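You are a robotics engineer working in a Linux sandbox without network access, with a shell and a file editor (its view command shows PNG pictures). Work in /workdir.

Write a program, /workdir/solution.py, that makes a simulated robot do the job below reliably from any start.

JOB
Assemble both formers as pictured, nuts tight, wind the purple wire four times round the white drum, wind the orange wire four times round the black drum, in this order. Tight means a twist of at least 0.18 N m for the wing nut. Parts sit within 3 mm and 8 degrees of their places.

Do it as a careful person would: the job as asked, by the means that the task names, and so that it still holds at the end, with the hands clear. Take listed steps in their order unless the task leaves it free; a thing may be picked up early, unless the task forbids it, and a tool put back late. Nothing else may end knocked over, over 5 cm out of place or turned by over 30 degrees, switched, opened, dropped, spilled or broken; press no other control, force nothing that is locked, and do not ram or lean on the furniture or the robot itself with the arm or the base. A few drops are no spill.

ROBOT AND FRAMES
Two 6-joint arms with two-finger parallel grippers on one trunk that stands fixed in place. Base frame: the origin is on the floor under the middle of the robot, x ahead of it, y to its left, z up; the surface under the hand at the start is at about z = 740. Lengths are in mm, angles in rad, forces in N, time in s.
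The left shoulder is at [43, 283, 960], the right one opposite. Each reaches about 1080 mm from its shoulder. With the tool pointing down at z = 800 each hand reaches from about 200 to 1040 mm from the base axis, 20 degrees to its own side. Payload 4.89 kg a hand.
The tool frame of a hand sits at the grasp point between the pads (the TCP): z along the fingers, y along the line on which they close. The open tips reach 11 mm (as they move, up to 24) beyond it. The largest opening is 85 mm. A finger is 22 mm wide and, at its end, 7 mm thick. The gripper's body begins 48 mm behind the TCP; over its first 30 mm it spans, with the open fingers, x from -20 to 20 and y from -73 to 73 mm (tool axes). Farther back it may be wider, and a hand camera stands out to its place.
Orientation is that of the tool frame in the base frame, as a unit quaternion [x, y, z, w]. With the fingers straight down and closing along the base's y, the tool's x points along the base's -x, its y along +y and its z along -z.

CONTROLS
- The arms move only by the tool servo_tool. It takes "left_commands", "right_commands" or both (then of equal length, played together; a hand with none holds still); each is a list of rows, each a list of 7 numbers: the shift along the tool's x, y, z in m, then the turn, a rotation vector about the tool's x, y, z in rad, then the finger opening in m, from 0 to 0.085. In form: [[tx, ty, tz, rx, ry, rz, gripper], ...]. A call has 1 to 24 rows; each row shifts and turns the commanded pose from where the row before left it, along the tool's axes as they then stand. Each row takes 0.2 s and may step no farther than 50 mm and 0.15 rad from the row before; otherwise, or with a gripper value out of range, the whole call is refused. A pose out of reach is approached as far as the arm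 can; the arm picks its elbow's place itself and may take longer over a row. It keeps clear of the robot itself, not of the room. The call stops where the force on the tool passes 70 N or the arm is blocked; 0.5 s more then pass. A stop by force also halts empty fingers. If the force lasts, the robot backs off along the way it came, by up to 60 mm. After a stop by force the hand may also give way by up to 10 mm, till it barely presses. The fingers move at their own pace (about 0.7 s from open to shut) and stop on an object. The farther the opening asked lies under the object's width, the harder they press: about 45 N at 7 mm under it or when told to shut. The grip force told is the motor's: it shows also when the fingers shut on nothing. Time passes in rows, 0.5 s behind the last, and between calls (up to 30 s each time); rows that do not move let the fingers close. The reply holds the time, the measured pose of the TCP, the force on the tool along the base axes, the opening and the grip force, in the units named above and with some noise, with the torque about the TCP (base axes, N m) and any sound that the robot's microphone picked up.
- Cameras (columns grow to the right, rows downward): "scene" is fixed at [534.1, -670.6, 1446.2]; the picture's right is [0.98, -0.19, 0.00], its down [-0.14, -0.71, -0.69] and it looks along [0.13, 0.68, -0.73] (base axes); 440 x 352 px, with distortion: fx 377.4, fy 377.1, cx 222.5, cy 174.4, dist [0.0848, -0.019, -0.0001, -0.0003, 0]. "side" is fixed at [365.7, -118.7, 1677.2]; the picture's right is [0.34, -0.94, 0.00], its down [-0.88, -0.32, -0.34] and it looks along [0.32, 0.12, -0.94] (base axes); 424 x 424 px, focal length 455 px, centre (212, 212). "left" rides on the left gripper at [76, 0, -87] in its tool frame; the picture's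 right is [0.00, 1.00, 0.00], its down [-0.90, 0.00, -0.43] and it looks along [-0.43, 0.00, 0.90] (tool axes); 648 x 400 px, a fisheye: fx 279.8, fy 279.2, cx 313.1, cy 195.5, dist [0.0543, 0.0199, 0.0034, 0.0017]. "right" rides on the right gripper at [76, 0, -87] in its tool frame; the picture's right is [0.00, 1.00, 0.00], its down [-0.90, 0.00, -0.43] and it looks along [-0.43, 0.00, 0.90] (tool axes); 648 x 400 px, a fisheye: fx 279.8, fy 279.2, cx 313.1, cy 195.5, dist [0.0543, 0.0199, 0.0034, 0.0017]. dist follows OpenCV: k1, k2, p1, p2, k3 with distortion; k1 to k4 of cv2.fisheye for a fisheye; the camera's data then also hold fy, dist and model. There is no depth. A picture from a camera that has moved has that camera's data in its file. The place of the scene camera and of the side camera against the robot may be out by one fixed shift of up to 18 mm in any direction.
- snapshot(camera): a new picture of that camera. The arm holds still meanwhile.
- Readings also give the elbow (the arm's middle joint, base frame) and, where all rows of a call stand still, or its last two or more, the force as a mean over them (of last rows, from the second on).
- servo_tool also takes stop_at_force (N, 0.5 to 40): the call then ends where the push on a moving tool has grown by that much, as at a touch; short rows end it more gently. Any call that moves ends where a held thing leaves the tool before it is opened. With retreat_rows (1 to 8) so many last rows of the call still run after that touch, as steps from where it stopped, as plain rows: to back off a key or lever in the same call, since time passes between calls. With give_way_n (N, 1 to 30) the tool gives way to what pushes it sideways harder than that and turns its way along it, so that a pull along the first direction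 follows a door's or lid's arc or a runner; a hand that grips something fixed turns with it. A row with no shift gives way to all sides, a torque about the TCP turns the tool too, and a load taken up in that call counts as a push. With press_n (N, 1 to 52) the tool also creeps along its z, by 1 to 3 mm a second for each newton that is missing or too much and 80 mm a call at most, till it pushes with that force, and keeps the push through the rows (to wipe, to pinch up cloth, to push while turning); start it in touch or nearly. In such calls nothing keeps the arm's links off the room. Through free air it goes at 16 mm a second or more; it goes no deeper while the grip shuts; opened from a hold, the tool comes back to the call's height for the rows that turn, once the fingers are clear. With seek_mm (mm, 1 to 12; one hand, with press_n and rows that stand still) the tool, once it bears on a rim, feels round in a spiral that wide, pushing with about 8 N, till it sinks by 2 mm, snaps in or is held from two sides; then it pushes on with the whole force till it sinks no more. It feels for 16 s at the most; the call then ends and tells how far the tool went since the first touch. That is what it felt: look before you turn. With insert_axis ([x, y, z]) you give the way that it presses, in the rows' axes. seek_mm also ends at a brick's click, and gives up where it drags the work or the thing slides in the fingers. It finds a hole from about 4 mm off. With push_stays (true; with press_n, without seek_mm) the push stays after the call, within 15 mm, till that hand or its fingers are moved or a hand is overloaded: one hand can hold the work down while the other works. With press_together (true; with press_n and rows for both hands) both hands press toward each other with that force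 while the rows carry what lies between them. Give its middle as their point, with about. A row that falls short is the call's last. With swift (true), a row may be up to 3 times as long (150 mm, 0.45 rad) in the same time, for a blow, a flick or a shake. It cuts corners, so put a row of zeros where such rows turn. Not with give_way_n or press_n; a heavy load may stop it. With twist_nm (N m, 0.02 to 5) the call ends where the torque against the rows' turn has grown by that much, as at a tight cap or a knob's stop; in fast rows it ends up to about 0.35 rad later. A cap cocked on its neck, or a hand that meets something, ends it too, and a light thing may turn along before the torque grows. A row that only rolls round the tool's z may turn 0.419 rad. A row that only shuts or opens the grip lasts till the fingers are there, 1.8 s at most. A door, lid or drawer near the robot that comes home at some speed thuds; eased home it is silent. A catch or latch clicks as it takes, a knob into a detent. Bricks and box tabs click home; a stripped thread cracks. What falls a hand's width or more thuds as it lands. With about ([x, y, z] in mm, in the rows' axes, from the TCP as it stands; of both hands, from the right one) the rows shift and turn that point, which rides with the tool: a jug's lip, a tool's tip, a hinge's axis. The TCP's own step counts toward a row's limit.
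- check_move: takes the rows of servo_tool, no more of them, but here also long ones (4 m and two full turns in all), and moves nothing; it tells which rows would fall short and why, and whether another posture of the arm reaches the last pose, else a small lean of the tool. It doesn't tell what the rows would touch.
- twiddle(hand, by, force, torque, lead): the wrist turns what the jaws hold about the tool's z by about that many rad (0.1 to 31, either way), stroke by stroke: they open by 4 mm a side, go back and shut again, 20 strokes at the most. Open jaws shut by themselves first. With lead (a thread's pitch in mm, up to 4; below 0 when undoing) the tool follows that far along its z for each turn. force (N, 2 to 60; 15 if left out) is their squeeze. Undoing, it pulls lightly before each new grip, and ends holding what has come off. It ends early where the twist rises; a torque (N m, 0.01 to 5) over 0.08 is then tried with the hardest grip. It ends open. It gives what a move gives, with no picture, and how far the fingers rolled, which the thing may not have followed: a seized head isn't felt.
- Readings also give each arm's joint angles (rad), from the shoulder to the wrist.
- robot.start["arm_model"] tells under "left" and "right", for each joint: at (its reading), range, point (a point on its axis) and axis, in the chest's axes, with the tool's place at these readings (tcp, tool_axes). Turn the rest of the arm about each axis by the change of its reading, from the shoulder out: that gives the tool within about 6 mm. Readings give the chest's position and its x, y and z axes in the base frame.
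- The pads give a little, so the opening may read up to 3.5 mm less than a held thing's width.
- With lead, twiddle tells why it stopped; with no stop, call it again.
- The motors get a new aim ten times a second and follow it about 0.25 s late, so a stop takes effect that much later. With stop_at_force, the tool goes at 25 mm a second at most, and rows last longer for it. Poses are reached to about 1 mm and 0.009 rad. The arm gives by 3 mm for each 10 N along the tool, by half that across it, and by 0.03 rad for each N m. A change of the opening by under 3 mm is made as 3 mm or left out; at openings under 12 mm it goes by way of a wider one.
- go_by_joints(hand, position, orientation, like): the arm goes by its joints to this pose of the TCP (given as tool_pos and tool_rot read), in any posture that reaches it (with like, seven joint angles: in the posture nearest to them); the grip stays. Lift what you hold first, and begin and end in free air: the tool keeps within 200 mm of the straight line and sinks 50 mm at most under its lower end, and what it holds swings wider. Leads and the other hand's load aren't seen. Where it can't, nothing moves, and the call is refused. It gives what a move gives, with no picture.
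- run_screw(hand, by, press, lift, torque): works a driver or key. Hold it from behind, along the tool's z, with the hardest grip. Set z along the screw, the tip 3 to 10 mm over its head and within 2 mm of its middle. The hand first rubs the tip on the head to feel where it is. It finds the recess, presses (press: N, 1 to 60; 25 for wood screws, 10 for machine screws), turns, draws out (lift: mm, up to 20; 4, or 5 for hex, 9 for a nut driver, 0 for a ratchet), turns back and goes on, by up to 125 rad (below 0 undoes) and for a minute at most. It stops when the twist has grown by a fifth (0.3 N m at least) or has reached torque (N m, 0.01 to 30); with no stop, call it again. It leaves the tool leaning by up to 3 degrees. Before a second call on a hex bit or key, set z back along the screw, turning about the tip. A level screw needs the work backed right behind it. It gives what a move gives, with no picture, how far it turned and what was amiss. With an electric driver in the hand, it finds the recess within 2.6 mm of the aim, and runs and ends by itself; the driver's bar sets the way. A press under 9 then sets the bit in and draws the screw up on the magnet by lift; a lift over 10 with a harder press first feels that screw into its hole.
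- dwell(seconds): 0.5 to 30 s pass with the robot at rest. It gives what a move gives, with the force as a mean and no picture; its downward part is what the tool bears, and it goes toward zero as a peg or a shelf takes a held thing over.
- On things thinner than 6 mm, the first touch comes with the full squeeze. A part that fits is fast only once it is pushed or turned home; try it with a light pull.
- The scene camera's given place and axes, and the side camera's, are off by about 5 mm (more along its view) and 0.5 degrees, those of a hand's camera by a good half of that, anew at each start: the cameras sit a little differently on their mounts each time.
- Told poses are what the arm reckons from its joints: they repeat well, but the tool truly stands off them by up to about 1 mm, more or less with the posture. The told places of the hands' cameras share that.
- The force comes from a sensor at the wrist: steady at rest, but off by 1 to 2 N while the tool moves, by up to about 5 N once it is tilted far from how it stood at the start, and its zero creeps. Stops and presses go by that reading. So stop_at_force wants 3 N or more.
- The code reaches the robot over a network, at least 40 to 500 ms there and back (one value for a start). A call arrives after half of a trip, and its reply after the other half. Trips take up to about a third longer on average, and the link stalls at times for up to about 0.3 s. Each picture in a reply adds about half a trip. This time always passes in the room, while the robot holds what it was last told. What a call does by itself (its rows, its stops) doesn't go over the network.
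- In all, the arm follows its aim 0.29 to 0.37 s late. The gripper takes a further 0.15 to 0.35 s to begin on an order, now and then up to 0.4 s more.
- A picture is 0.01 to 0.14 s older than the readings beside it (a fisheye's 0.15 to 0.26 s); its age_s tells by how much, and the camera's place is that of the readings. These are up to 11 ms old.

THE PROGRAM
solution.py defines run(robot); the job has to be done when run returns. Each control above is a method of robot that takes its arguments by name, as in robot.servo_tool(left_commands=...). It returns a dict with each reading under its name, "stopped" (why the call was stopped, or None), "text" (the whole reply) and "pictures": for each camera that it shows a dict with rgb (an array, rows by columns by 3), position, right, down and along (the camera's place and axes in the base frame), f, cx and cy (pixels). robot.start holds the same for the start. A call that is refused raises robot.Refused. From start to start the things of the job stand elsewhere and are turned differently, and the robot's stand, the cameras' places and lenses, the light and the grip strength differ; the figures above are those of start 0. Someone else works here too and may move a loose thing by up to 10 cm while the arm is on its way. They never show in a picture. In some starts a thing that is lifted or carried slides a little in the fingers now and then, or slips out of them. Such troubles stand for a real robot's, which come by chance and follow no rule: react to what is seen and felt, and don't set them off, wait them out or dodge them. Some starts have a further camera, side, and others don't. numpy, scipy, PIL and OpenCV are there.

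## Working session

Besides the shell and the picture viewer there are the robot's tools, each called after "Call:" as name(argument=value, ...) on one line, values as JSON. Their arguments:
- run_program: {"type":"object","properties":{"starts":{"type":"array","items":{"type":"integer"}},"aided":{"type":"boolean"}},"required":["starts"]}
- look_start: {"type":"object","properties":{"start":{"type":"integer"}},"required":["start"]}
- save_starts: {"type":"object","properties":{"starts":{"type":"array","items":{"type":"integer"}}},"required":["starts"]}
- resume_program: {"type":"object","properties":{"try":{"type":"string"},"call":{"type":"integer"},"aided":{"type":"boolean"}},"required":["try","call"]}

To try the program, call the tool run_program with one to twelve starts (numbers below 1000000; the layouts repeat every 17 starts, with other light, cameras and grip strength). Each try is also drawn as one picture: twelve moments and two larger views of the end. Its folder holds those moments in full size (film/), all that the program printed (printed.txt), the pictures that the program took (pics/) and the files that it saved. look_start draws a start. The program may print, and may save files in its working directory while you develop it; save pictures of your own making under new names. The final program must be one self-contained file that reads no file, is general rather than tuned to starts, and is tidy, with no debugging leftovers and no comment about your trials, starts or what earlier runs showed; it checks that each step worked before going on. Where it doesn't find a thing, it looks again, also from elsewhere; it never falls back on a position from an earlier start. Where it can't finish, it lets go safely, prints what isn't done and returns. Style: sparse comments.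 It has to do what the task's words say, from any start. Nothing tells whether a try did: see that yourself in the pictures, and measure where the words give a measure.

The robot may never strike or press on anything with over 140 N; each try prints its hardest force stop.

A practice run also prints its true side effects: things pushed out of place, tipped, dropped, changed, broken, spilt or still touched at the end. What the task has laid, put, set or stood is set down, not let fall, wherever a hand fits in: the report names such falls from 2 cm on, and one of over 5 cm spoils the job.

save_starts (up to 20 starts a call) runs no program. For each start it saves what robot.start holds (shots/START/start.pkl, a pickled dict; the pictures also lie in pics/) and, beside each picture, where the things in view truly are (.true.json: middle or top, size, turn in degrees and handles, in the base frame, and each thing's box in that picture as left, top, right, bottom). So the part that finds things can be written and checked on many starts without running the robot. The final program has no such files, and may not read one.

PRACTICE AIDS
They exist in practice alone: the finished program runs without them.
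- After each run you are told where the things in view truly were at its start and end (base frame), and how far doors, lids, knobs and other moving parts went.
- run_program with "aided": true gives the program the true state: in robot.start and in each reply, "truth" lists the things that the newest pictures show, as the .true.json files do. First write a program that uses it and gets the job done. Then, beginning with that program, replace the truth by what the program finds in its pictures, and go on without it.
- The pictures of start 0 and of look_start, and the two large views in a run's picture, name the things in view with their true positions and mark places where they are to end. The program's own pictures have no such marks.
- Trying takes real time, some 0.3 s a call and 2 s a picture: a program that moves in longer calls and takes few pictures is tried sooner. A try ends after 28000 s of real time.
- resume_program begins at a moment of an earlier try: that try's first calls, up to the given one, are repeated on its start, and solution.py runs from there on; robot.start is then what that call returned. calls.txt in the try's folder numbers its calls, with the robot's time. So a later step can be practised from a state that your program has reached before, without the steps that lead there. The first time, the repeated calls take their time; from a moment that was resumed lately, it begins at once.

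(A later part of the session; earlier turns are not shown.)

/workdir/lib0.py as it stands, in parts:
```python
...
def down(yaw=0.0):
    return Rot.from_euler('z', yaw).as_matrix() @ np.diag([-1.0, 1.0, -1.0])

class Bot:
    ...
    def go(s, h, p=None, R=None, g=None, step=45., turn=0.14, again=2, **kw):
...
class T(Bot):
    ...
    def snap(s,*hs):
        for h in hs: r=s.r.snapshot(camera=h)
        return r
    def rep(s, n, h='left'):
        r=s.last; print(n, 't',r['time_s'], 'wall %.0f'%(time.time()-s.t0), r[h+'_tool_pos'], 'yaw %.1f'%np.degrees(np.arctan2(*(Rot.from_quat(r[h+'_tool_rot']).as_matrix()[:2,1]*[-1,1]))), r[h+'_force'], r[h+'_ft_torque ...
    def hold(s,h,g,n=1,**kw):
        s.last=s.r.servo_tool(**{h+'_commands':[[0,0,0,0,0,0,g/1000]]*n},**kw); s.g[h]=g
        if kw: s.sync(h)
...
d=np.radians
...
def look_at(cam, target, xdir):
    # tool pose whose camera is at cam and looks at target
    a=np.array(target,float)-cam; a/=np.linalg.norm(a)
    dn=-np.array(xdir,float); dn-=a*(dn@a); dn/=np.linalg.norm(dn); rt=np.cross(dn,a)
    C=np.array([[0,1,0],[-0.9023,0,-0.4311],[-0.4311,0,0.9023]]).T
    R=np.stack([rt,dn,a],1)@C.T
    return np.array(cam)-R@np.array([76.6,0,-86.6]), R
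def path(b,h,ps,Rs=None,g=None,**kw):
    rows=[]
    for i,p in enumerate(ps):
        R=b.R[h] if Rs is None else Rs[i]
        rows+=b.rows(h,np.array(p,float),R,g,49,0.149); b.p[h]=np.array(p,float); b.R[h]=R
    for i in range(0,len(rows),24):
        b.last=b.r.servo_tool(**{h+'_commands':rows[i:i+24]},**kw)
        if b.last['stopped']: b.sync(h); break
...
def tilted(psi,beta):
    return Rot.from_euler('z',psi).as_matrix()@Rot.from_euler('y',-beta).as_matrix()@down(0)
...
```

```bash
cd /workdir; ls; ls runs; ls runs/012_start0 runs/012_start0/pics; cat runs/012_start0/printed.txt | head -60; cat lib0.py
```

```text
geo.py
lib0.py
mos.py
pics
runs
shots
solution.py
start0
t1.py
v
002_start0
003_start0
004_start0
005_start0
006_start0
007_start0
008_start0
009_start0
010_start0
011_start0
012_start0
runs/012_start0:
calls.txt
film
film.png
pics
printed.txt
solution.py

runs/012_start0/pics:
184_left.json
184_left.png
187_left.json
187_left.png
189_left.json
189_left.png
191_left.json
191_left.png
193_left.json
193_left.png
207_left.json
207_left.png
208_right.json
208_right.png
209_scene.json
209_scene.png
211_right.json
211_right.png
213_right.json
213_right.png
214_left.json
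214_left.png
216_right.json
216_right.png
219_right.json
219_right.png
220_left.json
220_left.png
222_right.json
222_right.png
224_right.json
224_right.png
225_left.json
225_left.png
227_right.json
227_right.png
230_right.json
230_right.png
231_left.json
231_left.png
233_right.json
233_right.png
235_right.json
235_right.png
236_left.json
236_left.png
238_right.json
238_right.png
240_right.json
240_right.png
241_left.json
241_left.png
244_right.json
244_right.png
246_right.json
246_right.png
247_left.json
247_left.png
249_left.json
249_left.png
250_right.json
250_right.png
254_left.json
254_left.png
255_right.json
255_right.png
touch t 219.4 wall 13 [570.2, 62.0, 764.5] yaw -81.4 [-0.4, 1.4, 0.8] [-0.2, -0.06, 0.01] 14.4 0.0 stopped in row 6 (left hand): the force on the tool changed by as much as was asked; the c []
grip t 222.2 wall 18 [570.7, 61.9, 764.2] yaw -81.4 [-0.9, 1.4, 3.0] [-0.16, 0.01, 0.01] 0.0 44.3  []
edge t 227.4 wall 29 [481.5, -51.9, 764.4] yaw -140.1 [1.3, 0.5, 0.6] [-0.05, 0.16, 0.02] 0.0 42.0  []
deep t 232.4 wall 42 [481.6, -51.9, 746.9] yaw -140.1 [0.7, 0.5, 0.6] [-0.1, 0.09, 0.04] 0.0 36.2  []
lift t 236.5 wall 53 [603.0, -10.0, 824.1] yaw -89.8 [-0.1, 0.3, -0.2] [-0.03, -0.01, 0.01] 0.0 36.0  []
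half t 242.2 wall 59 [802.9, 34.4, 798.5] yaw 89.8 [-0.2, 0.8, -0.1] [-0.14, -0.05, 0.01] 0.0 36.7  []
pull t 247.2 wall 64 [731.8, 433.9, 859.5] yaw 89.8 [-0.7, 0.9, -0.1] [-0.12, -0.11, 0.02] 0.0 36.4  []
pull t 250.6 wall 67 [732.3, 787.5, 973.5] yaw 89.8 [0.1, 0.8, 0.4] [-0.1, -0.01, 0.01] 0.0 36.2  []
rise t 252.3 wall 68 [732.3, 747.8, 1055.2] yaw 89.8 [0.9, 0.9, -0.3] [-0.1, 0.12, 0.04] 0.0 36.3  []
rise t 254.5 wall 71 [734.5, 653.5, 1192.2] yaw 69.8 [1.1, 0.7, -0.4] [-0.03, 0.14, 0.11] 0.0 36.1  []
rise t 256.6 wall 72 [734.5, 540.6, 1302.8] yaw 50.0 [2.1, 0.8, -1.3] [0.07, 0.16, 0.14] 0.0 36.0  []
rise t 258.5 wall 75 [732.5, 424.1, 1387.6] yaw 30.1 [2.4, 0.1, -1.9] [0.18, -0.06, 0.2] 0.0 35.7  []
rise t 259.9 wall 76 [731.5, 356.4, 1427.9] yaw 15.0 [2.1, -0.1, -2.3] [0.15, -0.13, 0.14] 0.0 36.0  []
rise t 261.2 wall 77 [731.0, 308.2, 1453.5] yaw -0.0 [2.1, 0.5, -1.9] [0.05, -0.1, -0.03] 0.0 36.5  []
up t 261.2 wall 77 [731.0, 308.2, 1453.5] yaw -0.0 [2.1, 0.5, -1.9] [0.05, -0.1, -0.03] 0.0 36.5  []
stretch 611.8296308146594
c 0.75 t 265.3 wall 86 [451.1, 61.8, 1414.9] yaw -31.2 [0.6, 0.2, -2.1] [-0.11, -0.22, -0.06] 0.0 36.4  []
stretch 723.5253782979241
c 1.00 t 269.0 wall 91 [675.2, -211.7, 1366.4] yaw -39.8 [0.2, 0.9, -0.8] [-0.06, -0.09, -0.1] 0.0 36.8  []
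stretch 805.5305735631523
c 1.25 t 272.9 wall 99 [941.6, 6.0, 1319.8] yaw -18.3 [1.1, -0.1, -1.6] [0.02, -0.15, -0.01] 0.0 36.2  []
stretch 770.3985893164198
c 1.50 t 276.4 wall 103 [730.2, 265.5, 1273.4] yaw -3.0 [1.6, 0.6, -2.2] [0.06, -0.21, -0.03] 0.0 36.1  []
stretch 482.83624192808855
c 1.75 t 280.2 wall 110 [478.1, 62.2, 1225.7] yaw -29.5 [0.4, 0.4, -2.6] [-0.1, -0.26, -0.05] 0.0 36.1  []
stretch 634.0578544032081
c 2.00 t 283.8 wall 115 [675.8, -183.0, 1179.4] yaw -38.4 [-0.1, 0.9, -1.6] [-0.15, -0.16, -0.07] 0.0 36.3  []
stretch 728.9001619392093
c 2.25 t 287.5 wall 121 [912.6, 5.2, 1132.6] yaw -19.0 [0.8, 1.2, -0.9] [-0.07, -0.06, -0.14] 0.0 35.8  []
stretch 703.6634473837294
c 2.50 t 291.0 wall 126 [734.4, 231.1, 1085.8] yaw -5.9 [1.4, 0.3, -1.1] [0.04, 0.01, -0.02] 0.0 36.1  []
stretch 454.25168755184137
c 2.75 t 294.9 wall 133 [520.4, 59.5, 1039.0] yaw -27.4 [0.8, 0.4, -0.9] [-0.06, -0.01, -0.05] 0.0 35.8  []
stretch 613.9638111979696
c 3.00 t 298.4 wall 138 [679.6, -143.7, 992.6] yaw -35.6 [-0.4, 0.2, -1.1] [-0.05, -0.14, 0.04] 0.0 36.5  []
stretch 704.457982181663
c 3.25 t 302.2 wall 145 [869.1, 2.9, 947.8] yaw -20.1 [0.6, 0.0, -1.3] [-0.02, -0.04, 0.02] 0.0 36.8  []
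stretch 687.4107176954552
c 3.50 t 305.8 wall 150 [739.6, 174.4, 902.4] yaw -10.5 [1.1, 0.2, -0.6] [-0.02, 0.11, 0.01] 0.0 36.2  []
stretch 502.6588682629355
c 3.75 t 309.6 wall 157 [590.4, 57.4, 858.2] yaw -24.2 [0.4, 1.1, -0.3] [-0.15, 0.06, -0.03] 0.0 36.1  []
stretch 602.8793076022437
c 4.00 t 313.1 wall 163 [683.7, -67.1, 818.9] yaw -30.6 [-0.2, 0.4, 0.3] [-0.05, -0.04, 0.01] 0.0 36.6  []
import numpy as np, cv2, pickle, json
from scipy.spatial.transform import Rotation as Rot

def down(yaw=0.0):
    return Rot.from_euler('z', yaw).as_matrix() @ np.diag([-1.0, 1.0, -1.0])

class Bot:
    def __init__(s, robot):
        s.r = robot; s.last = robot.start
        if 'left_tool_pos' not in s.last: s.last = robot.dwell(seconds=0.5)
        s.p = {h: np.array(s.last[h+'_tool_pos'], float) for h in ('left','right')}
        s.R = {h: Rot.from_quat(s.last[h+'_tool_rot']).as_matrix() for h in ('left','right')}
        s.g = {h: min(85., s.last[h+'_finger_gap']) for h in ('left','right')}
    def rows(s, h, p, R, g=None, step=45., turn=0.14):
        p0, R0 = s.p[h], s.R[h]
        g = s.g[h] if g is None else g
        rv = Rot.from_matrix(R0.T @ R).as_rotvec()
        n = int(max(1, np.ceil(np.linalg.norm(p-p0)/step), np.ceil(np.linalg.norm(rv)/turn)))
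        out = []; Rc = R0
        for i in range(n):
            out.append(list(Rc.T @ (p-p0)/n/1000) + list(rv/n) + [g/1000])
            Rc = Rc @ Rot.from_rotvec(rv/n).as_matrix()
        return out
    def go(s, h, p=None, R=None, g=None, step=45., turn=0.14, again=2, **kw):
        p = s.p[h] if p is None else np.array(p, float); R = s.R[h] if R is None else R
        rows = s.rows(h, p, R, g, step, turn)
        for i in range(0, len(rows), 24):
            s.last = s.r.servo_tool(**{h+'_commands': rows[i:i+24]}, **kw)
            if s.last['stopped']: break
        s.p[h], s.R[h] = p, R
        if g is not None: s.g[h] = g
        off = np.linalg.norm(np.array(s.last[h+'_tool_pos'])-p)
        if s.last['stopped']: s.sync(h)
        elif off > 4:
            print('OFF', p, s.last['text']); s.sync(h)
            if again: return s.go(h, p, R, g, step, turn, again-1, **kw)
        return s.last
    def sync(s, h):
        s.p[h] = np.array(s.last[h+'_tool_pos'], float)
        s.R[h] = Rot.from_quat(s.last[h+'_tool_rot']).as_matrix()

import time
class T(Bot):
    def __init__(s, robot):
        Bot.__init__(s, robot); s.t0=time.time()
    def snap(s,*hs):
        for h in hs: r=s.r.snapshot(camera=h)
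        return r
    def rep(s, n, h='left'):
        r=s.last; print(n, 't',r['time_s'], 'wall %.0f'%(time.time()-s.t0), r[h+'_tool_pos'], 'yaw %.1f'%np.degrees(np.arctan2(*(Rot.from_quat(r[h+'_tool_rot']).as_matrix()[:2,1]*[-1,1]))), r[h+'_force'], r[h+'_ft_torque'], r[h+'_finger_gap'], r[h+'_finger_force'], (r['stopped'] or '')[:90], [l for l in r['text'].split('\n') if not l.startswith(('left_','right_','chest','time_s','left joints','right joints','stopped'))])
    def hold(s,h,g,n=1,**kw):
        s.last=s.r.servo_tool(**{h+'_commands':[[0,0,0,0,0,0,g/1000]]*n},**kw); s.g[h]=g
        if kw: s.sync(h)
    def find(s,h,name,near):
        c=[t for t in s.snap(h)['truth'] if t['name']==name]
        return min(c,key=lambda t:np.hypot(t['centre'][0]-near[0],t['centre'][1]-near[1]))
d=np.radians
def wrap(a,m): return (a+m/2)%m-m/2
def look_at(cam, target, xdir):
    # tool pose whose camera is at cam and looks at target
    a=np.array(target,float)-cam; a/=np.linalg.norm(a)
    dn=-np.array(xdir,float); dn-=a*(dn@a); dn/=np.linalg.norm(dn); rt=np.cross(dn,a)
    C=np.array([[0,1,0],[-0.9023,0,-0.4311],[-0.4311,0,0.9023]]).T
    R=np.stack([rt,dn,a],1)@C.T
    return np.array(cam)-R@np.array([76.6,0,-86.6]), R
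def path(b,h,ps,Rs=None,g=None,**kw):
    rows=[]
    for i,p in enumerate(ps):
        R=b.R[h] if Rs is None else Rs[i]
        rows+=b.rows(h,np.array(p,float),R,g,49,0.149); b.p[h]=np.array(p,float); b.R[h]=R
    for i in range(0,len(rows),24):
        b.last=b.r.servo_tool(**{h+'_commands':rows[i:i+24]},**kw)
        if b.last['stopped']: b.sync(h); break
SIDE={'left':1.0,'right':-1.0}
def tilted(psi,beta):
    return Rot.from_euler('z',psi).as_matrix()@Rot.from_euler('y',-beta).as_matrix()@down(0)
def arm(h,p,R):
    # stretch of the arm (mm) and the angle of its last joint
    m=SIDE[h]; w=np.array(p,float)-242*R[:,2]-[60,420*m,960]
    r=np.hypot(w[0],w[1]); pan=np.arctan2(w[1],w[0])+m*np.arcsin(min(1,134.1/r))
    u=np.array([np.cos(pan),np.sin(pan),0]); n=np.array([-u[1],u[0],0])
    a5=np.cross(R[:,2],n); a5/=np.linalg.norm(a5)
    w4=w-100*a5
    q6=m*np.arctan2(-(a5@R[:,1]),-(a5@R[:,0]))
    return np.hypot(w4@u,w4[2]),q6,pan
```

```bash
cd /workdir; sed -n '/^def run/,$p' solution.py; cat geo.py; cat mos.py
```

```text
def run(robot):
    b = T(robot); h='left'; b.g[h]=0
    L=np.array([703.3,34.6]); ZF=754
    b.hold(h,50); b.go(h,b.p[h]+[0,0,40])
    b.go('right',[600,-350,1000]); b.go('right',*look_at([560,-290,900],[700,35,790],[-1,-.3,0]))
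    b.go(h,[570,62,875],down(-np.pi/2+0.15),g=20)
    b.go(h,[570,62,768],g=14); b.go(h,[570,62,762],step=1,stop_at_force=3); b.rep('touch'); b.go(h,b.p[h]-[0,0,0.8]); b.hold(h,0); b.rep('grip')
    r=100; z=785+24
    z0=b.p[h][2]
    b.go(h,[565,25,z0+3],down(d(-115)),step=20); b.go(h,[535,-10,z0+3],down(d(-140)),step=20); b.go(h,[503-22,-52,z0+1],step=20); b.rep('edge'); b.snap(h)
    b.hold(h,20); b.snap(h); b.go(h,b.p[h]-[0,0,18]); b.snap(h); b.hold(h,0); b.rep('deep'); b.snap(h)
    b.go(h,b.p[h]+[0,0,50]); b.snap(h)
    b.go(h,[603,-10,z+15],down(-np.pi/2)); b.rep('lift')
    z+=-10
    a=np.pi+np.pi*np.arange(3,13)/12
    path(b,h,[[L[0]+r*np.cos(t),L[1]+r*np.sin(t),z] for t in a],[down(t-1.5*np.pi) for t in a]); b.rep('half')
    b.go(h,[L[0]+40,L[1]+120,z],step=25)
    S0=780; per=190
    b.go(h,[L[0]+28,L[1]+400,z+60],step=30); b.rep('pull')
    sl=d(15)
    b.go(h,[L[0]+28,L[1]+S0*np.cos(sl),ZF+10+6+S0*np.sin(sl)],step=30); b.rep('pull'); 
    def pose(c,s,a,beta,psi=None):
        t=2*np.pi*(c-0.5); e=np.array([np.cos(t),np.sin(t)]); f=np.array([-e[1],e[0]])
        tip=np.r_[L+28*e+a*np.arcsinh(s/a)*f, ZF+np.hypot(s,a)-a]
        if psi is None: psi=np.arctan2(tip[1]-300,tip[0]-60)
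        R=tilted(psi,beta); return tip-6*R[:,2]-11*R[:,0],R
    ps=[pose(0.5,S0,a,d(bt),d(ps)) for a,bt,ps in [(900,15,90),(500,30,70),(300,45,50),(180,60,30),(130,65,15),(100,65,0)]]
    for p,R in ps:
        b.go(h,p,R,step=30); b.rep('rise')
        if b.last['stopped']: return
    b.rep('up'); b.snap(h,'right','scene')
    for k in range(14):
        cs=0.5+0.25*(k+np.arange(1,13)/12)
        ps=[]
        for c in cs:
            s=S0-per*(c-0.5); ps.append(pose(c,s,90,d(np.interp(s,[150,550],[20,70]))))
        print('stretch',max(arm(h,*q)[0] for q in ps))
        path(b,h,[q[0] for q in ps],[q[1] for q in ps]); b.rep('c %.2f'%c); b.snap('right')
        if k%2: b.snap(h)
        if b.last['stopped']: break
    b.go(h,[L[0]-30,L[1]-115,780],down(-np.pi/2),step=15); b.snap(h,'right'); b.hold(h,30); b.go(h,[*b.p[h][:2],900],down(0)); b.go(h,[760,35,900],g=85); b.snap(h,'right')
import numpy as np, cv2, json, pickle, glob
def load(f):
    f=f[:-4] if f.endswith('.png') else f
    c=json.load(open(f+'.json'))
    for k in ('position','right','down','along'): c[k]=np.array(c[k],float)
    c['rgb']=cv2.imread(f+'.png')[:,:,::-1].copy(); return c
def project(c,P):
    P=np.asarray(P,float); d=P-c['position']
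    x,y,z=d@c['right'],d@c['down'],d@c['along']
    k=c.get('dist'); fy=c.get('fy',c['f'])
    if c.get('model')=='fisheye':
        r=np.hypot(x,y)+1e-9; t=np.arctan2(r,z); t2=t*t
        s=t*(1+t2*(k[0]+t2*(k[1]+t2*(k[2]+t2*k[3]))))/r
        u,v=x*s,y*s
    else:
        u,v=x/z,y/z
        if k is not None:
            r2=u*u+v*v; s=1+r2*(k[0]+r2*(k[1]+r2*k[4]))
            u,v=u*s+2*k[2]*u*v+k[3]*(r2+2*u*u),v*s+k[2]*(r2+2*v*v)+2*k[3]*u*v
    return np.stack([c['cx']+c['f']*u,c['cy']+fy*v],-1)
def ray(c,uv):
    uv=np.asarray(uv,float); u=(uv[...,0]-c['cx'])/c['f']; v=(uv[...,1]-c['cy'])/c.get('fy',c['f']); k=c.get('dist')
    if c.get('model')=='fisheye':
        rd=np.hypot(u,v)+1e-9; t=rd.copy()
        for _ in range(12):
            t2=t*t; t=t-(t*(1+t2*(k[0]+t2*(k[1]+t2*(k[2]+t2*k[3]))))-rd)/(1+t2*(3*k[0]+t2*(5*k[1]+t2*(7*k[2]+t2*9*k[3]))))
        x,y,z=np.sin(t)*u/rd,np.sin(t)*v/rd,np.cos(t)
    else:
        x,y=u,v
        if k is not None:
            for _ in range(12):
                r2=x*x+y*y; s=1+r2*(k[0]+r2*(k[1]+r2*k[4])); x,y=u/s,v/s
        z=np.ones_like(x)
    d=x[...,None]*c['right']+y[...,None]*c['down']+z[...,None]*c['along']
    return d/np.linalg.norm(d,axis=-1,keepdims=True)
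def hit(c,uv,z):
    d=ray(c,uv); return c['position']+d*((z-c['position'][2])/d[...,2])[...,None]
def ortho(c,cx,cy,z,half,res):
    # rows: -x, columns: -y (as seen from above with the robot at the bottom)
    n=int(2*half/res); a=(np.arange(n)-n/2)*res
    X=cx-a[:,None]+0*a[None,:]; Y=cy-a[None,:]+0*a[:,None]
    uv=project(c,np.stack([X,Y,np.full_like(X,z)],-1)).astype(np.float32)
    return cv2.remap(c['rgb'],uv[...,0],uv[...,1],cv2.INTER_CUBIC)
def grid(im,cx,cy,half,res,step=10):
    im=im.copy(); n=im.shape[0]
    for x in np.arange(np.ceil((cx-half)/step)*step,cx+half,step):
        r=int(round((cx-x)/res+n/2)); cv2.line(im,(0,r),(8,r),(255,0,0),1); cv2.putText(im,'%d'%x,(9,r+4),0,0.35,(255,0,0),1)
        for y in np.arange(np.ceil((cy-half)/step)*step,cy+half,step):
            q=int(round((cy-y)/res+n/2)); cv2.circle(im,(q,r),1,(255,0,0),-1)
    for y in np.arange(np.ceil((cy-half)/step)*step,cy+half,step):
        q=int(round((cy-y)/res+n/2)); cv2.putText(im,'%d'%y,(q-10,12),0,0.35,(255,0,0),1)
    return im
def tri(cs,uvs):
    A=np.zeros((3,3));b=np.zeros(3)
    for c,uv in zip(cs,uvs):
        d=ray(c,np.array(uv,float)); M=np.eye(3)-np.outer(d,d); A+=M; b+=M@c['position']
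    return np.linalg.solve(A,b)
def save(f,ims,cols=3):
    ims=list(ims)
    H=max(i.shape[0] for i in ims); W=max(i.shape[1] for i in ims)
    ims=[cv2.copyMakeBorder(i,0,H-i.shape[0],0,W-i.shape[1],0) for i in ims]
    while len(ims)%cols: ims.append(np.zeros_like(ims[0]))
    cv2.imwrite(f,np.vstack([np.hstack(ims[i:i+cols]) for i in range(0,len(ims),cols)])[:,:,::-1])
def vertical(c,P,half,z0,z1,res):
    # picture of the vertical plane through P that faces the camera
    d=np.array(P[:2],float)-c['position'][:2]; d/=np.linalg.norm(d); s=np.array([d[1],-d[0]])
    a=np.arange(-half,half,res); z=np.arange(z1,z0,-res)
    Q=np.zeros((len(z),len(a),3)); Q[...,0]=P[0]+s[0]*a[None]; Q[...,1]=P[1]+s[1]*a[None]; Q[...,2]=z[:,None]
    uv=project(c,Q).astype(np.float32); im=cv2.remap(c['rgb'],uv[...,0],uv[...,1],cv2.INTER_CUBIC)
    for zz in range(int(z0),int(z1),5):
        r=int((z1-zz)/res); cv2.line(im,(0,r),(10,r),(255,0,0),1); cv2.putText(im,'%d'%zz,(11,r+4),0,0.35,(255,0,0),1)
        for aa in range(-int(half//5*5),int(half),5): cv2.circle(im,(int((aa+half)/res),r),1,(255,0,0),-1)
    return im
import sys, cv2, numpy as np
def mosaic(files, out, cols=3, scale=1.0):
    ims=[]
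    for f in files:
        im=cv2.imread(f); im=cv2.resize(im,None,fx=scale,fy=scale,interpolation=cv2.INTER_CUBIC)
        cv2.putText(im,f.split('/')[-1][:-4],(4,16),0,0.5,(0,255,255),1); ims.append(im)
    H=max(i.shape[0] for i in ims); W=max(i.shape[1] for i in ims)
    ims=[cv2.copyMakeBorder(i,0,H-i.shape[0],0,W-i.shape[1],0) for i in ims]
    while len(ims)%cols: ims.append(np.zeros_like(ims[0]))
    cv2.imwrite(out,np.vstack([np.hstack(ims[i:i+cols]) for i in range(0,len(ims),cols)]))
if __name__=='__main__':
    mosaic(sys.argv[4:],sys.argv[1],int(sys.argv[2]),float(sys.argv[3]))
```

```bash
cd /workdir; P=runs/012_start0/pics; python mos.py v/a.png 3 1 $P/184_left.png $P/187_left.png $P/189_left.png $P/191_left.png $P/193_left.png $P/209_scene.png
```

```text
(no output)
```

View /workdir/v/a.png

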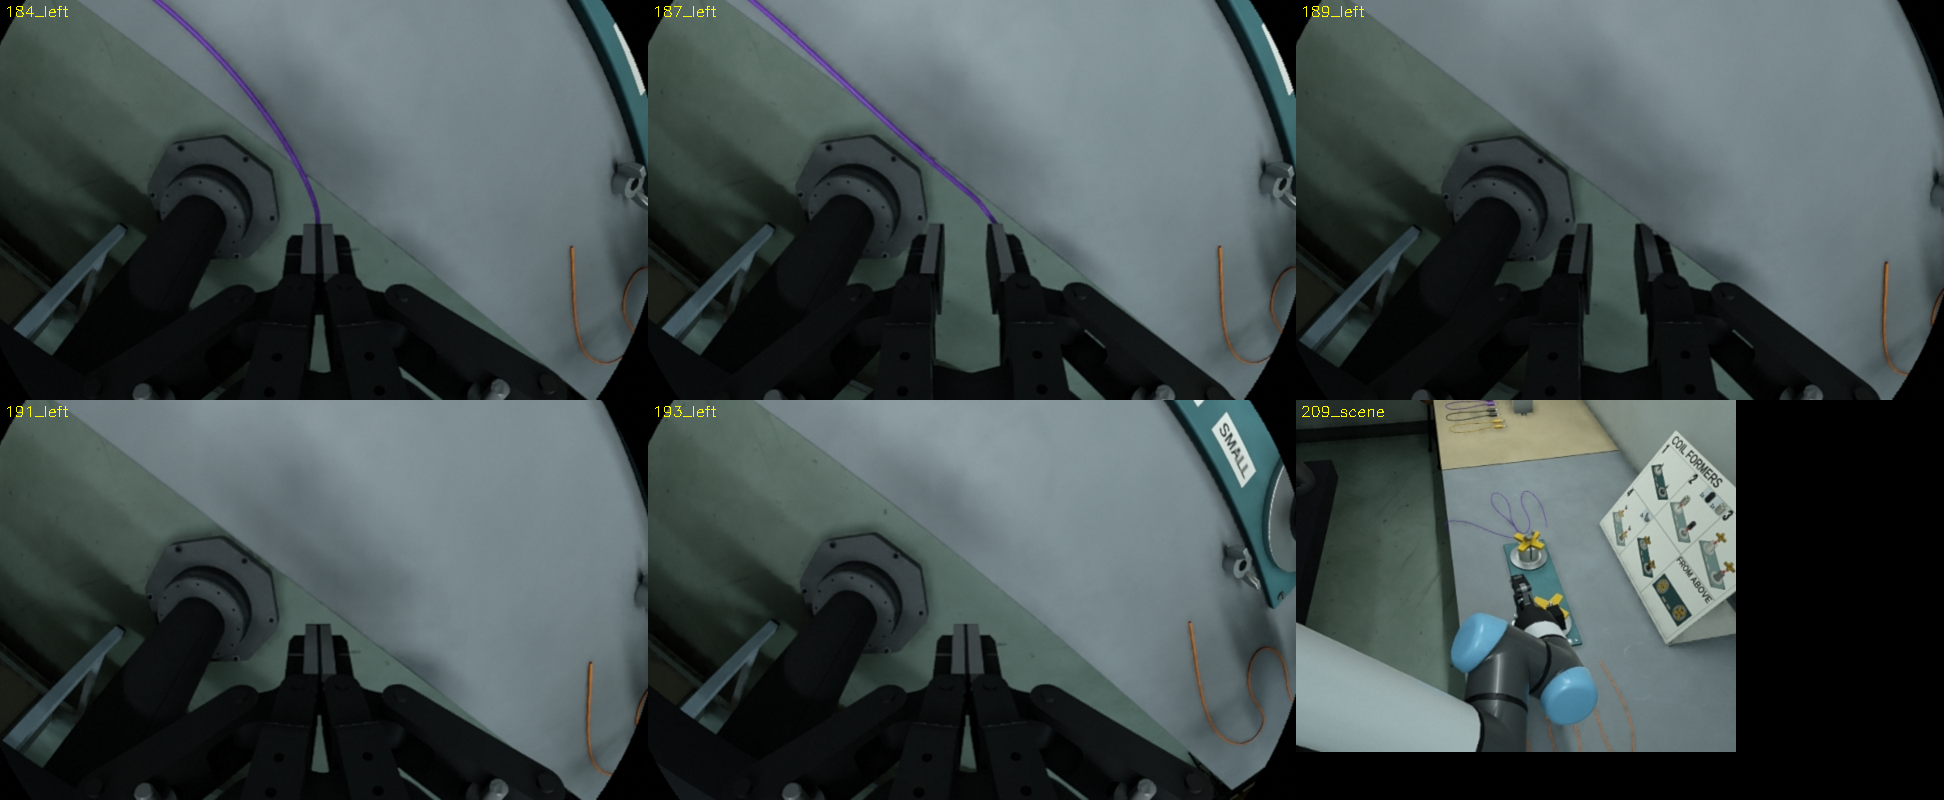

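View /workdir/start0/pics/000_scene.png

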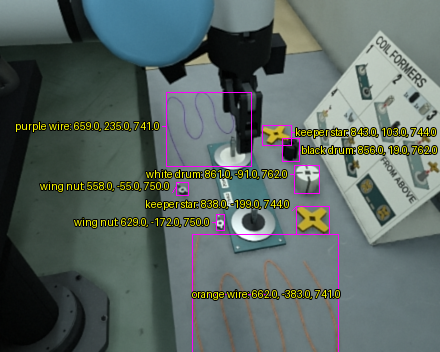

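```bash
cd /workdir; cat lib0.py > solution.py; cat >> solution.py <<'EOF'
def run(robot):
    b = T(robot); h='left'; o='right'; b.g[h]=0
    L=np.array([703.3,34.6]); ZF=754
    b.hold(h,50); b.go(h,b.p[h]+[0,0,40]); b.go(h,[620,200,960],tilted(d(-60),d(40)),g=40)
    b.go(o,[570,53,900],down(-np.pi/2+0.15),g=20)
    b.go(o,[570,53,768],g=14); b.go(o,[570,53,762],step=1,stop_at_force=3); b.rep('touch',o); b.go(o,b.p[o]-[0,0,1.5]); b.hold(o,0); b.rep('grip',o)
    H=np.array([570,40,930.])
    b.go(o,[570,53,860]); b.snap(o)
    b.go(o,H+[0,0,24],down(d(20)))
    Ro=tilted(d(65),d(85)); b.go(o,H-23*Ro[:,2],Ro); b.rep('present',o); b.snap(o)
    Rh=tilted(d(-65),d(85)); W=H-[0,0,38]
    b.go(h,W-90*Rh[:,2],Rh); b.snap(h); b.rep('pre')
    b.go(h,W-2*Rh[:,2],Rh); b.snap(h,'scene'); b.rep('at')
    b.hold(h,0); b.snap(h); b.hold(o,30); b.go(o,b.p[o]-100*Ro[:,2]); b.snap(h,o); b.rep('got')
    b.go(o,*look_at([560,-290,900],[700,35,790],[-1,-.3,0]))
    r=100; z=785+12
    b.go(h,[603,0,z+25],down(-np.pi/2)); b.rep('lift')
    a=np.pi+np.pi*np.arange(3,13)/12
    path(b,h,[[L[0]+r*np.cos(t),L[1]+r*np.sin(t),z-10] for t in a],[down(t-1.5*np.pi) for t in a]); b.rep('half')
    b.go(h,[L[0]+40,L[1]+120,z-10],step=25)
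    S0=780; per=190
    b.go(h,[L[0]+28,L[1]+400,z+50],step=30); b.rep('pull')
    sl=d(15)
    b.go(h,[L[0]+28,L[1]+S0*np.cos(sl),ZF+S0*np.sin(sl)],step=30); b.rep('pull'); b.snap(h,o)
    def pose(c,s,a,beta,psi=None):
        t=2*np.pi*(c-0.5); e=np.array([np.cos(t),np.sin(t)]); f=np.array([-e[1],e[0]])
        tip=np.r_[L+28*e+a*np.arcsinh(s/a)*f, ZF+np.hypot(s,a)-a]
        if psi is None: psi=np.arctan2(tip[1]-300,tip[0]-60)
        R=tilted(psi,beta); return tip-2*R[:,2]-11*R[:,0],R
    ps=[pose(0.5,S0,a,d(bt),d(ps)) for a,bt,ps in [(900,15,90),(500,30,70),(300,45,50),(180,60,30),(130,65,15),(100,65,0)]]
    for p,R in ps:
        b.go(h,p,R,step=30); b.rep('rise')
        if b.last['stopped']: return
    b.rep('up'); b.snap(h,'right','scene')
    for k in range(14):
        cs=0.5+0.25*(k+np.arange(1,13)/12)
        ps=[]
        for c in cs:
            s=S0-per*(c-0.5); ps.append(pose(c,s,90,d(np.interp(s,[150,550],[20,70]))))
        path(b,h,[q[0] for q in ps],[q[1] for q in ps]); b.rep('c %.2f'%c); b.snap('right')
        if k%2: b.snap(h)
        if b.last['stopped']: break
    b.go(h,[L[0]-30,L[1]-115,780],down(-np.pi/2),step=15); b.snap(h,'right'); b.hold(h,30); b.go(h,[*b.p[h][:2],900],down(0)); b.go(h,[760,35,900],g=85); b.snap(h,'right')
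EOF
```

```text
(no output)
```

Call:
resume_program(try="008_start0", call=142, aided=true)

```text
start 0: the program ran to its end; ended at 331 s after 84 calls; force stops 0; side effects: none; picture: runs/013_start0/film.png
truly, at the start (base frame, mm): white drum middle [861.0, -91.0, 762.0], turned 79.0 degrees; keeper star middle [843.0, 103.0, 744.0], turned -88.0 degrees; black drum middle [856.0, 19.0, 762.0], turned -75.0 degrees; keeper star middle [838.0, -199.0, 744.0], turned 164.0 degrees; wing nut middle [629.0, -172.0, 750.0], turned 90.0 degrees; wing nut middle [558.0, -55.0, 750.0], turned 122.0 degrees; purple wire middle [659.0, 235.0, 741.0]; orange wire middle [662.0, -383.0, 741.0]
truly, at the end (base frame, mm): white drum middle [703.0, 34.0, 777.0], turned 90.0 degrees; keeper star middle [703.0, 35.0, 804.0], turned -90.0 degrees; black drum middle [703.0, -186.0, 777.0], turned -90.0 degrees; keeper star middle [703.0, -185.0, 804.0], turned 180.0 degrees; wing nut middle [629.0, -172.0, 750.0], turned 90.0 degrees; wing nut middle [703.0, 35.0, 822.0], turned -148.0 degrees; purple wire middle [644.0, 195.0, 740.0]; orange wire middle [662.0, -383.0, 741.0]; former leaflet middle [1032.0, -75.0, 873.0], turned -90.0 degrees
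7.7] yaw 89.9 [-0.4, 0.9, 0.3] [-0.14, -0.06, 0.02] 0.0 31.6  []
pull t 254.3 wall 106 [732.9, 434.7, 847.3] yaw 89.9 [-0.1, 0.4, -0.2] [-0.07, -0.04, 0.01] 0.0 31.9  []
pull t 257.8 wall 110 [732.7, 788.2, 956.0] yaw 89.9 [-0.5, 0.2, 0.2] [-0.04, -0.08, -0.01] 0.0 32.0  []
rise t 260.0 wall 117 [731.7, 749.7, 1049.9] yaw 89.8 [0.3, 0.2, -0.6] [-0.03, 0.04, 0.03] 0.0 32.2  []
rise t 262.1 wall 120 [733.8, 656.6, 1188.4] yaw 69.9 [1.6, 1.3, -0.7] [-0.09, 0.18, 0.1] 0.0 31.8  []
rise t 264.1 wall 123 [734.8, 544.7, 1299.2] yaw 49.9 [2.2, 0.6, -0.6] [0.01, 0.21, 0.19] 0.0 31.8  []
rise t 266.0 wall 126 [733.4, 427.8, 1385.7] yaw 30.0 [1.7, 0.2, -1.3] [0.12, -0.01, 0.12] 0.0 31.6  []
rise t 267.4 wall 128 [732.9, 359.2, 1426.4] yaw 15.0 [1.9, 0.8, -1.8] [0.08, -0.09, -0.01] 0.0 31.9  []
rise t 268.7 wall 130 [732.5, 309.9, 1451.8] yaw -0.0 [1.8, 0.7, -1.9] [0.02, -0.12, -0.08] 0.0 31.4  []
up t 268.7 wall 130 [732.5, 309.9, 1451.8] yaw -0.0 [1.8, 0.7, -1.9] [0.02, -0.12, -0.08] 0.0 31.4  []
c 0.75 t 272.7 wall 139 [451.9, 62.0, 1412.4] yaw -31.4 [0.6, 0.8, -1.7] [-0.07, -0.16, -0.13] 0.0 31.9  []
c 1.00 t 276.4 wall 146 [674.6, -212.5, 1366.5] yaw -39.7 [0.1, 1.1, -1.6] [-0.12, -0.19, -0.1] 0.0 31.2  []
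c 1.25 t 280.2 wall 154 [942.9, 6.2, 1320.8] yaw -18.7 [0.9, 0.2, -2.6] [-0.02, -0.27, -0.02] 0.0 31.7  []
c 1.50 t 283.7 wall 161 [731.7, 266.9, 1272.9] yaw -2.9 [1.5, 0.6, -2.2] [0.05, -0.19, -0.05] 0.0 31.3  []
c 1.75 t 287.6 wall 169 [479.6, 61.8, 1224.7] yaw -29.5 [0.5, 1.6, -1.3] [-0.11, -0.15, -0.23] 0.0 31.7  []
c 2.00 t 291.1 wall 174 [676.6, -184.3, 1178.9] yaw -38.2 [0.4, 0.6, -1.0] [-0.05, -0.09, -0.1] 0.0 32.0  []
c 2.25 t 294.9 wall 183 [914.7, 5.4, 1132.9] yaw -19.1 [1.4, 0.1, -1.6] [-0.02, -0.09, -0.03] 0.0 31.7  []
c 2.50 t 298.5 wall 189 [737.0, 231.8, 1083.8] yaw -5.9 [1.2, -0.1, -1.7] [0.05, -0.06, 0.04] 0.0 31.8  []
c 2.75 t 302.4 wall 199 [522.4, 59.6, 1036.2] yaw -27.2 [0.2, 0.3, -1.9] [-0.08, -0.13, -0.02] 0.0 31.8  []
c 3.00 t 305.9 wall 206 [681.4, -144.4, 991.3] yaw -35.7 [0.0, 0.2, -0.9] [-0.06, -0.06, 0.01] 0.0 31.5  []
c 3.25 t 309.7 wall 216 [871.3, 3.2, 947.1] yaw -20.4 [0.7, -0.1, -1.1] [0.0, 0.0, 0.02] 0.0 31.6  []
c 3.50 t 313.2 wall 222 [741.7, 175.4, 899.4] yaw -10.5 [1.3, -0.3, -0.5] [0.06, 0.14, 0.06] 0.0 31.9  []
c 3.75 t 317.1 wall 231 [592.3, 57.9, 853.9] yaw -24.5 [0.3, 0.7, 0.1] [-0.09, 0.04, -0.04] 0.0 31.2  []
c 4.00 t 320.6 wall 239 [686.1, -67.0, 816.1] yaw -30.5 [0.5, 0.8, -0.5] [-0.13, 0.02, -0.04] 0.0 31.4  []
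```

```bash
cd /workdir; P=runs/013_start0/pics; head -12 runs/013_start0/printed.txt; python mos.py v/a.png 3 1 $(ls $P/*.png | head -12)
```

```text
touch t 218.5 wall 19 [569.9, 53.4, 764.0] yaw -81.6 [0.3, 0.5, 0.2] [-0.06, 0.04, 0.02] 13.9 0.0 stopped in row 6 (right hand): the force on the tool changed by as much as was asked; the  []
grip t 221.0 wall 25 [569.9, 53.4, 763.7] yaw -81.6 [-0.5, 0.1, 2.7] [-0.06, -0.05, 0.01] 0.5 45.3  []
present t 228.4 wall 55 [564.9, 30.1, 942.9] yaw 40.5 [-1.4, 1.2, 3.4] [-0.33, 0.07, -0.19] 0.0 37.0 stopped in row 6 (right hand): the held thing left the tool; the commanded pose is now the []
pre t 230.7 wall 64 [532.8, 121.1, 898.6] yaw -65.0 [0.0, 1.9, -1.3] [-0.12, -0.13, -0.14] 40.3 0.1  []
at t 232.2 wall 69 [569.7, 41.4, 891.9] yaw -65.5 [-0.2, 2.1, -1.7] [-0.18, -0.12, -0.12] 40.3 0.1  []
got t 237.7 wall 82 [569.6, 41.5, 891.8] yaw -65.2 [-0.9, 1.6, -1.2] [-0.1, -0.12, -0.02] 0.0 31.9  []
lift t 243.7 wall 90 [603.6, -0.4, 821.5] yaw -90.0 [0.1, 0.3, 0.3] [-0.07, 0.0, 0.02] 0.0 31.7  []
half t 249.4 wall 99 [804.9, 34.6, 787.7] yaw 89.9 [-0.4, 0.9, 0.3] [-0.14, -0.06, 0.02] 0.0 31.6  []
pull t 254.3 wall 106 [732.9, 434.7, 847.3] yaw 89.9 [-0.1, 0.4, -0.2] [-0.07, -0.04, 0.01] 0.0 31.9  []
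pull t 257.8 wall 110 [732.7, 788.2, 956.0] yaw 89.9 [-0.5, 0.2, 0.2] [-0.04, -0.08, -0.01] 0.0 32.0  []
rise t 260.0 wall 117 [731.7, 749.7, 1049.9] yaw 89.8 [0.3, 0.2, -0.6] [-0.03, 0.04, 0.03] 0.0 32.2  []
rise t 262.1 wall 120 [733.8, 656.6, 1188.4] yaw 69.9 [1.6, 1.3, -0.7] [-0.09, 0.18, 0.1] 0.0 31.8  []
```

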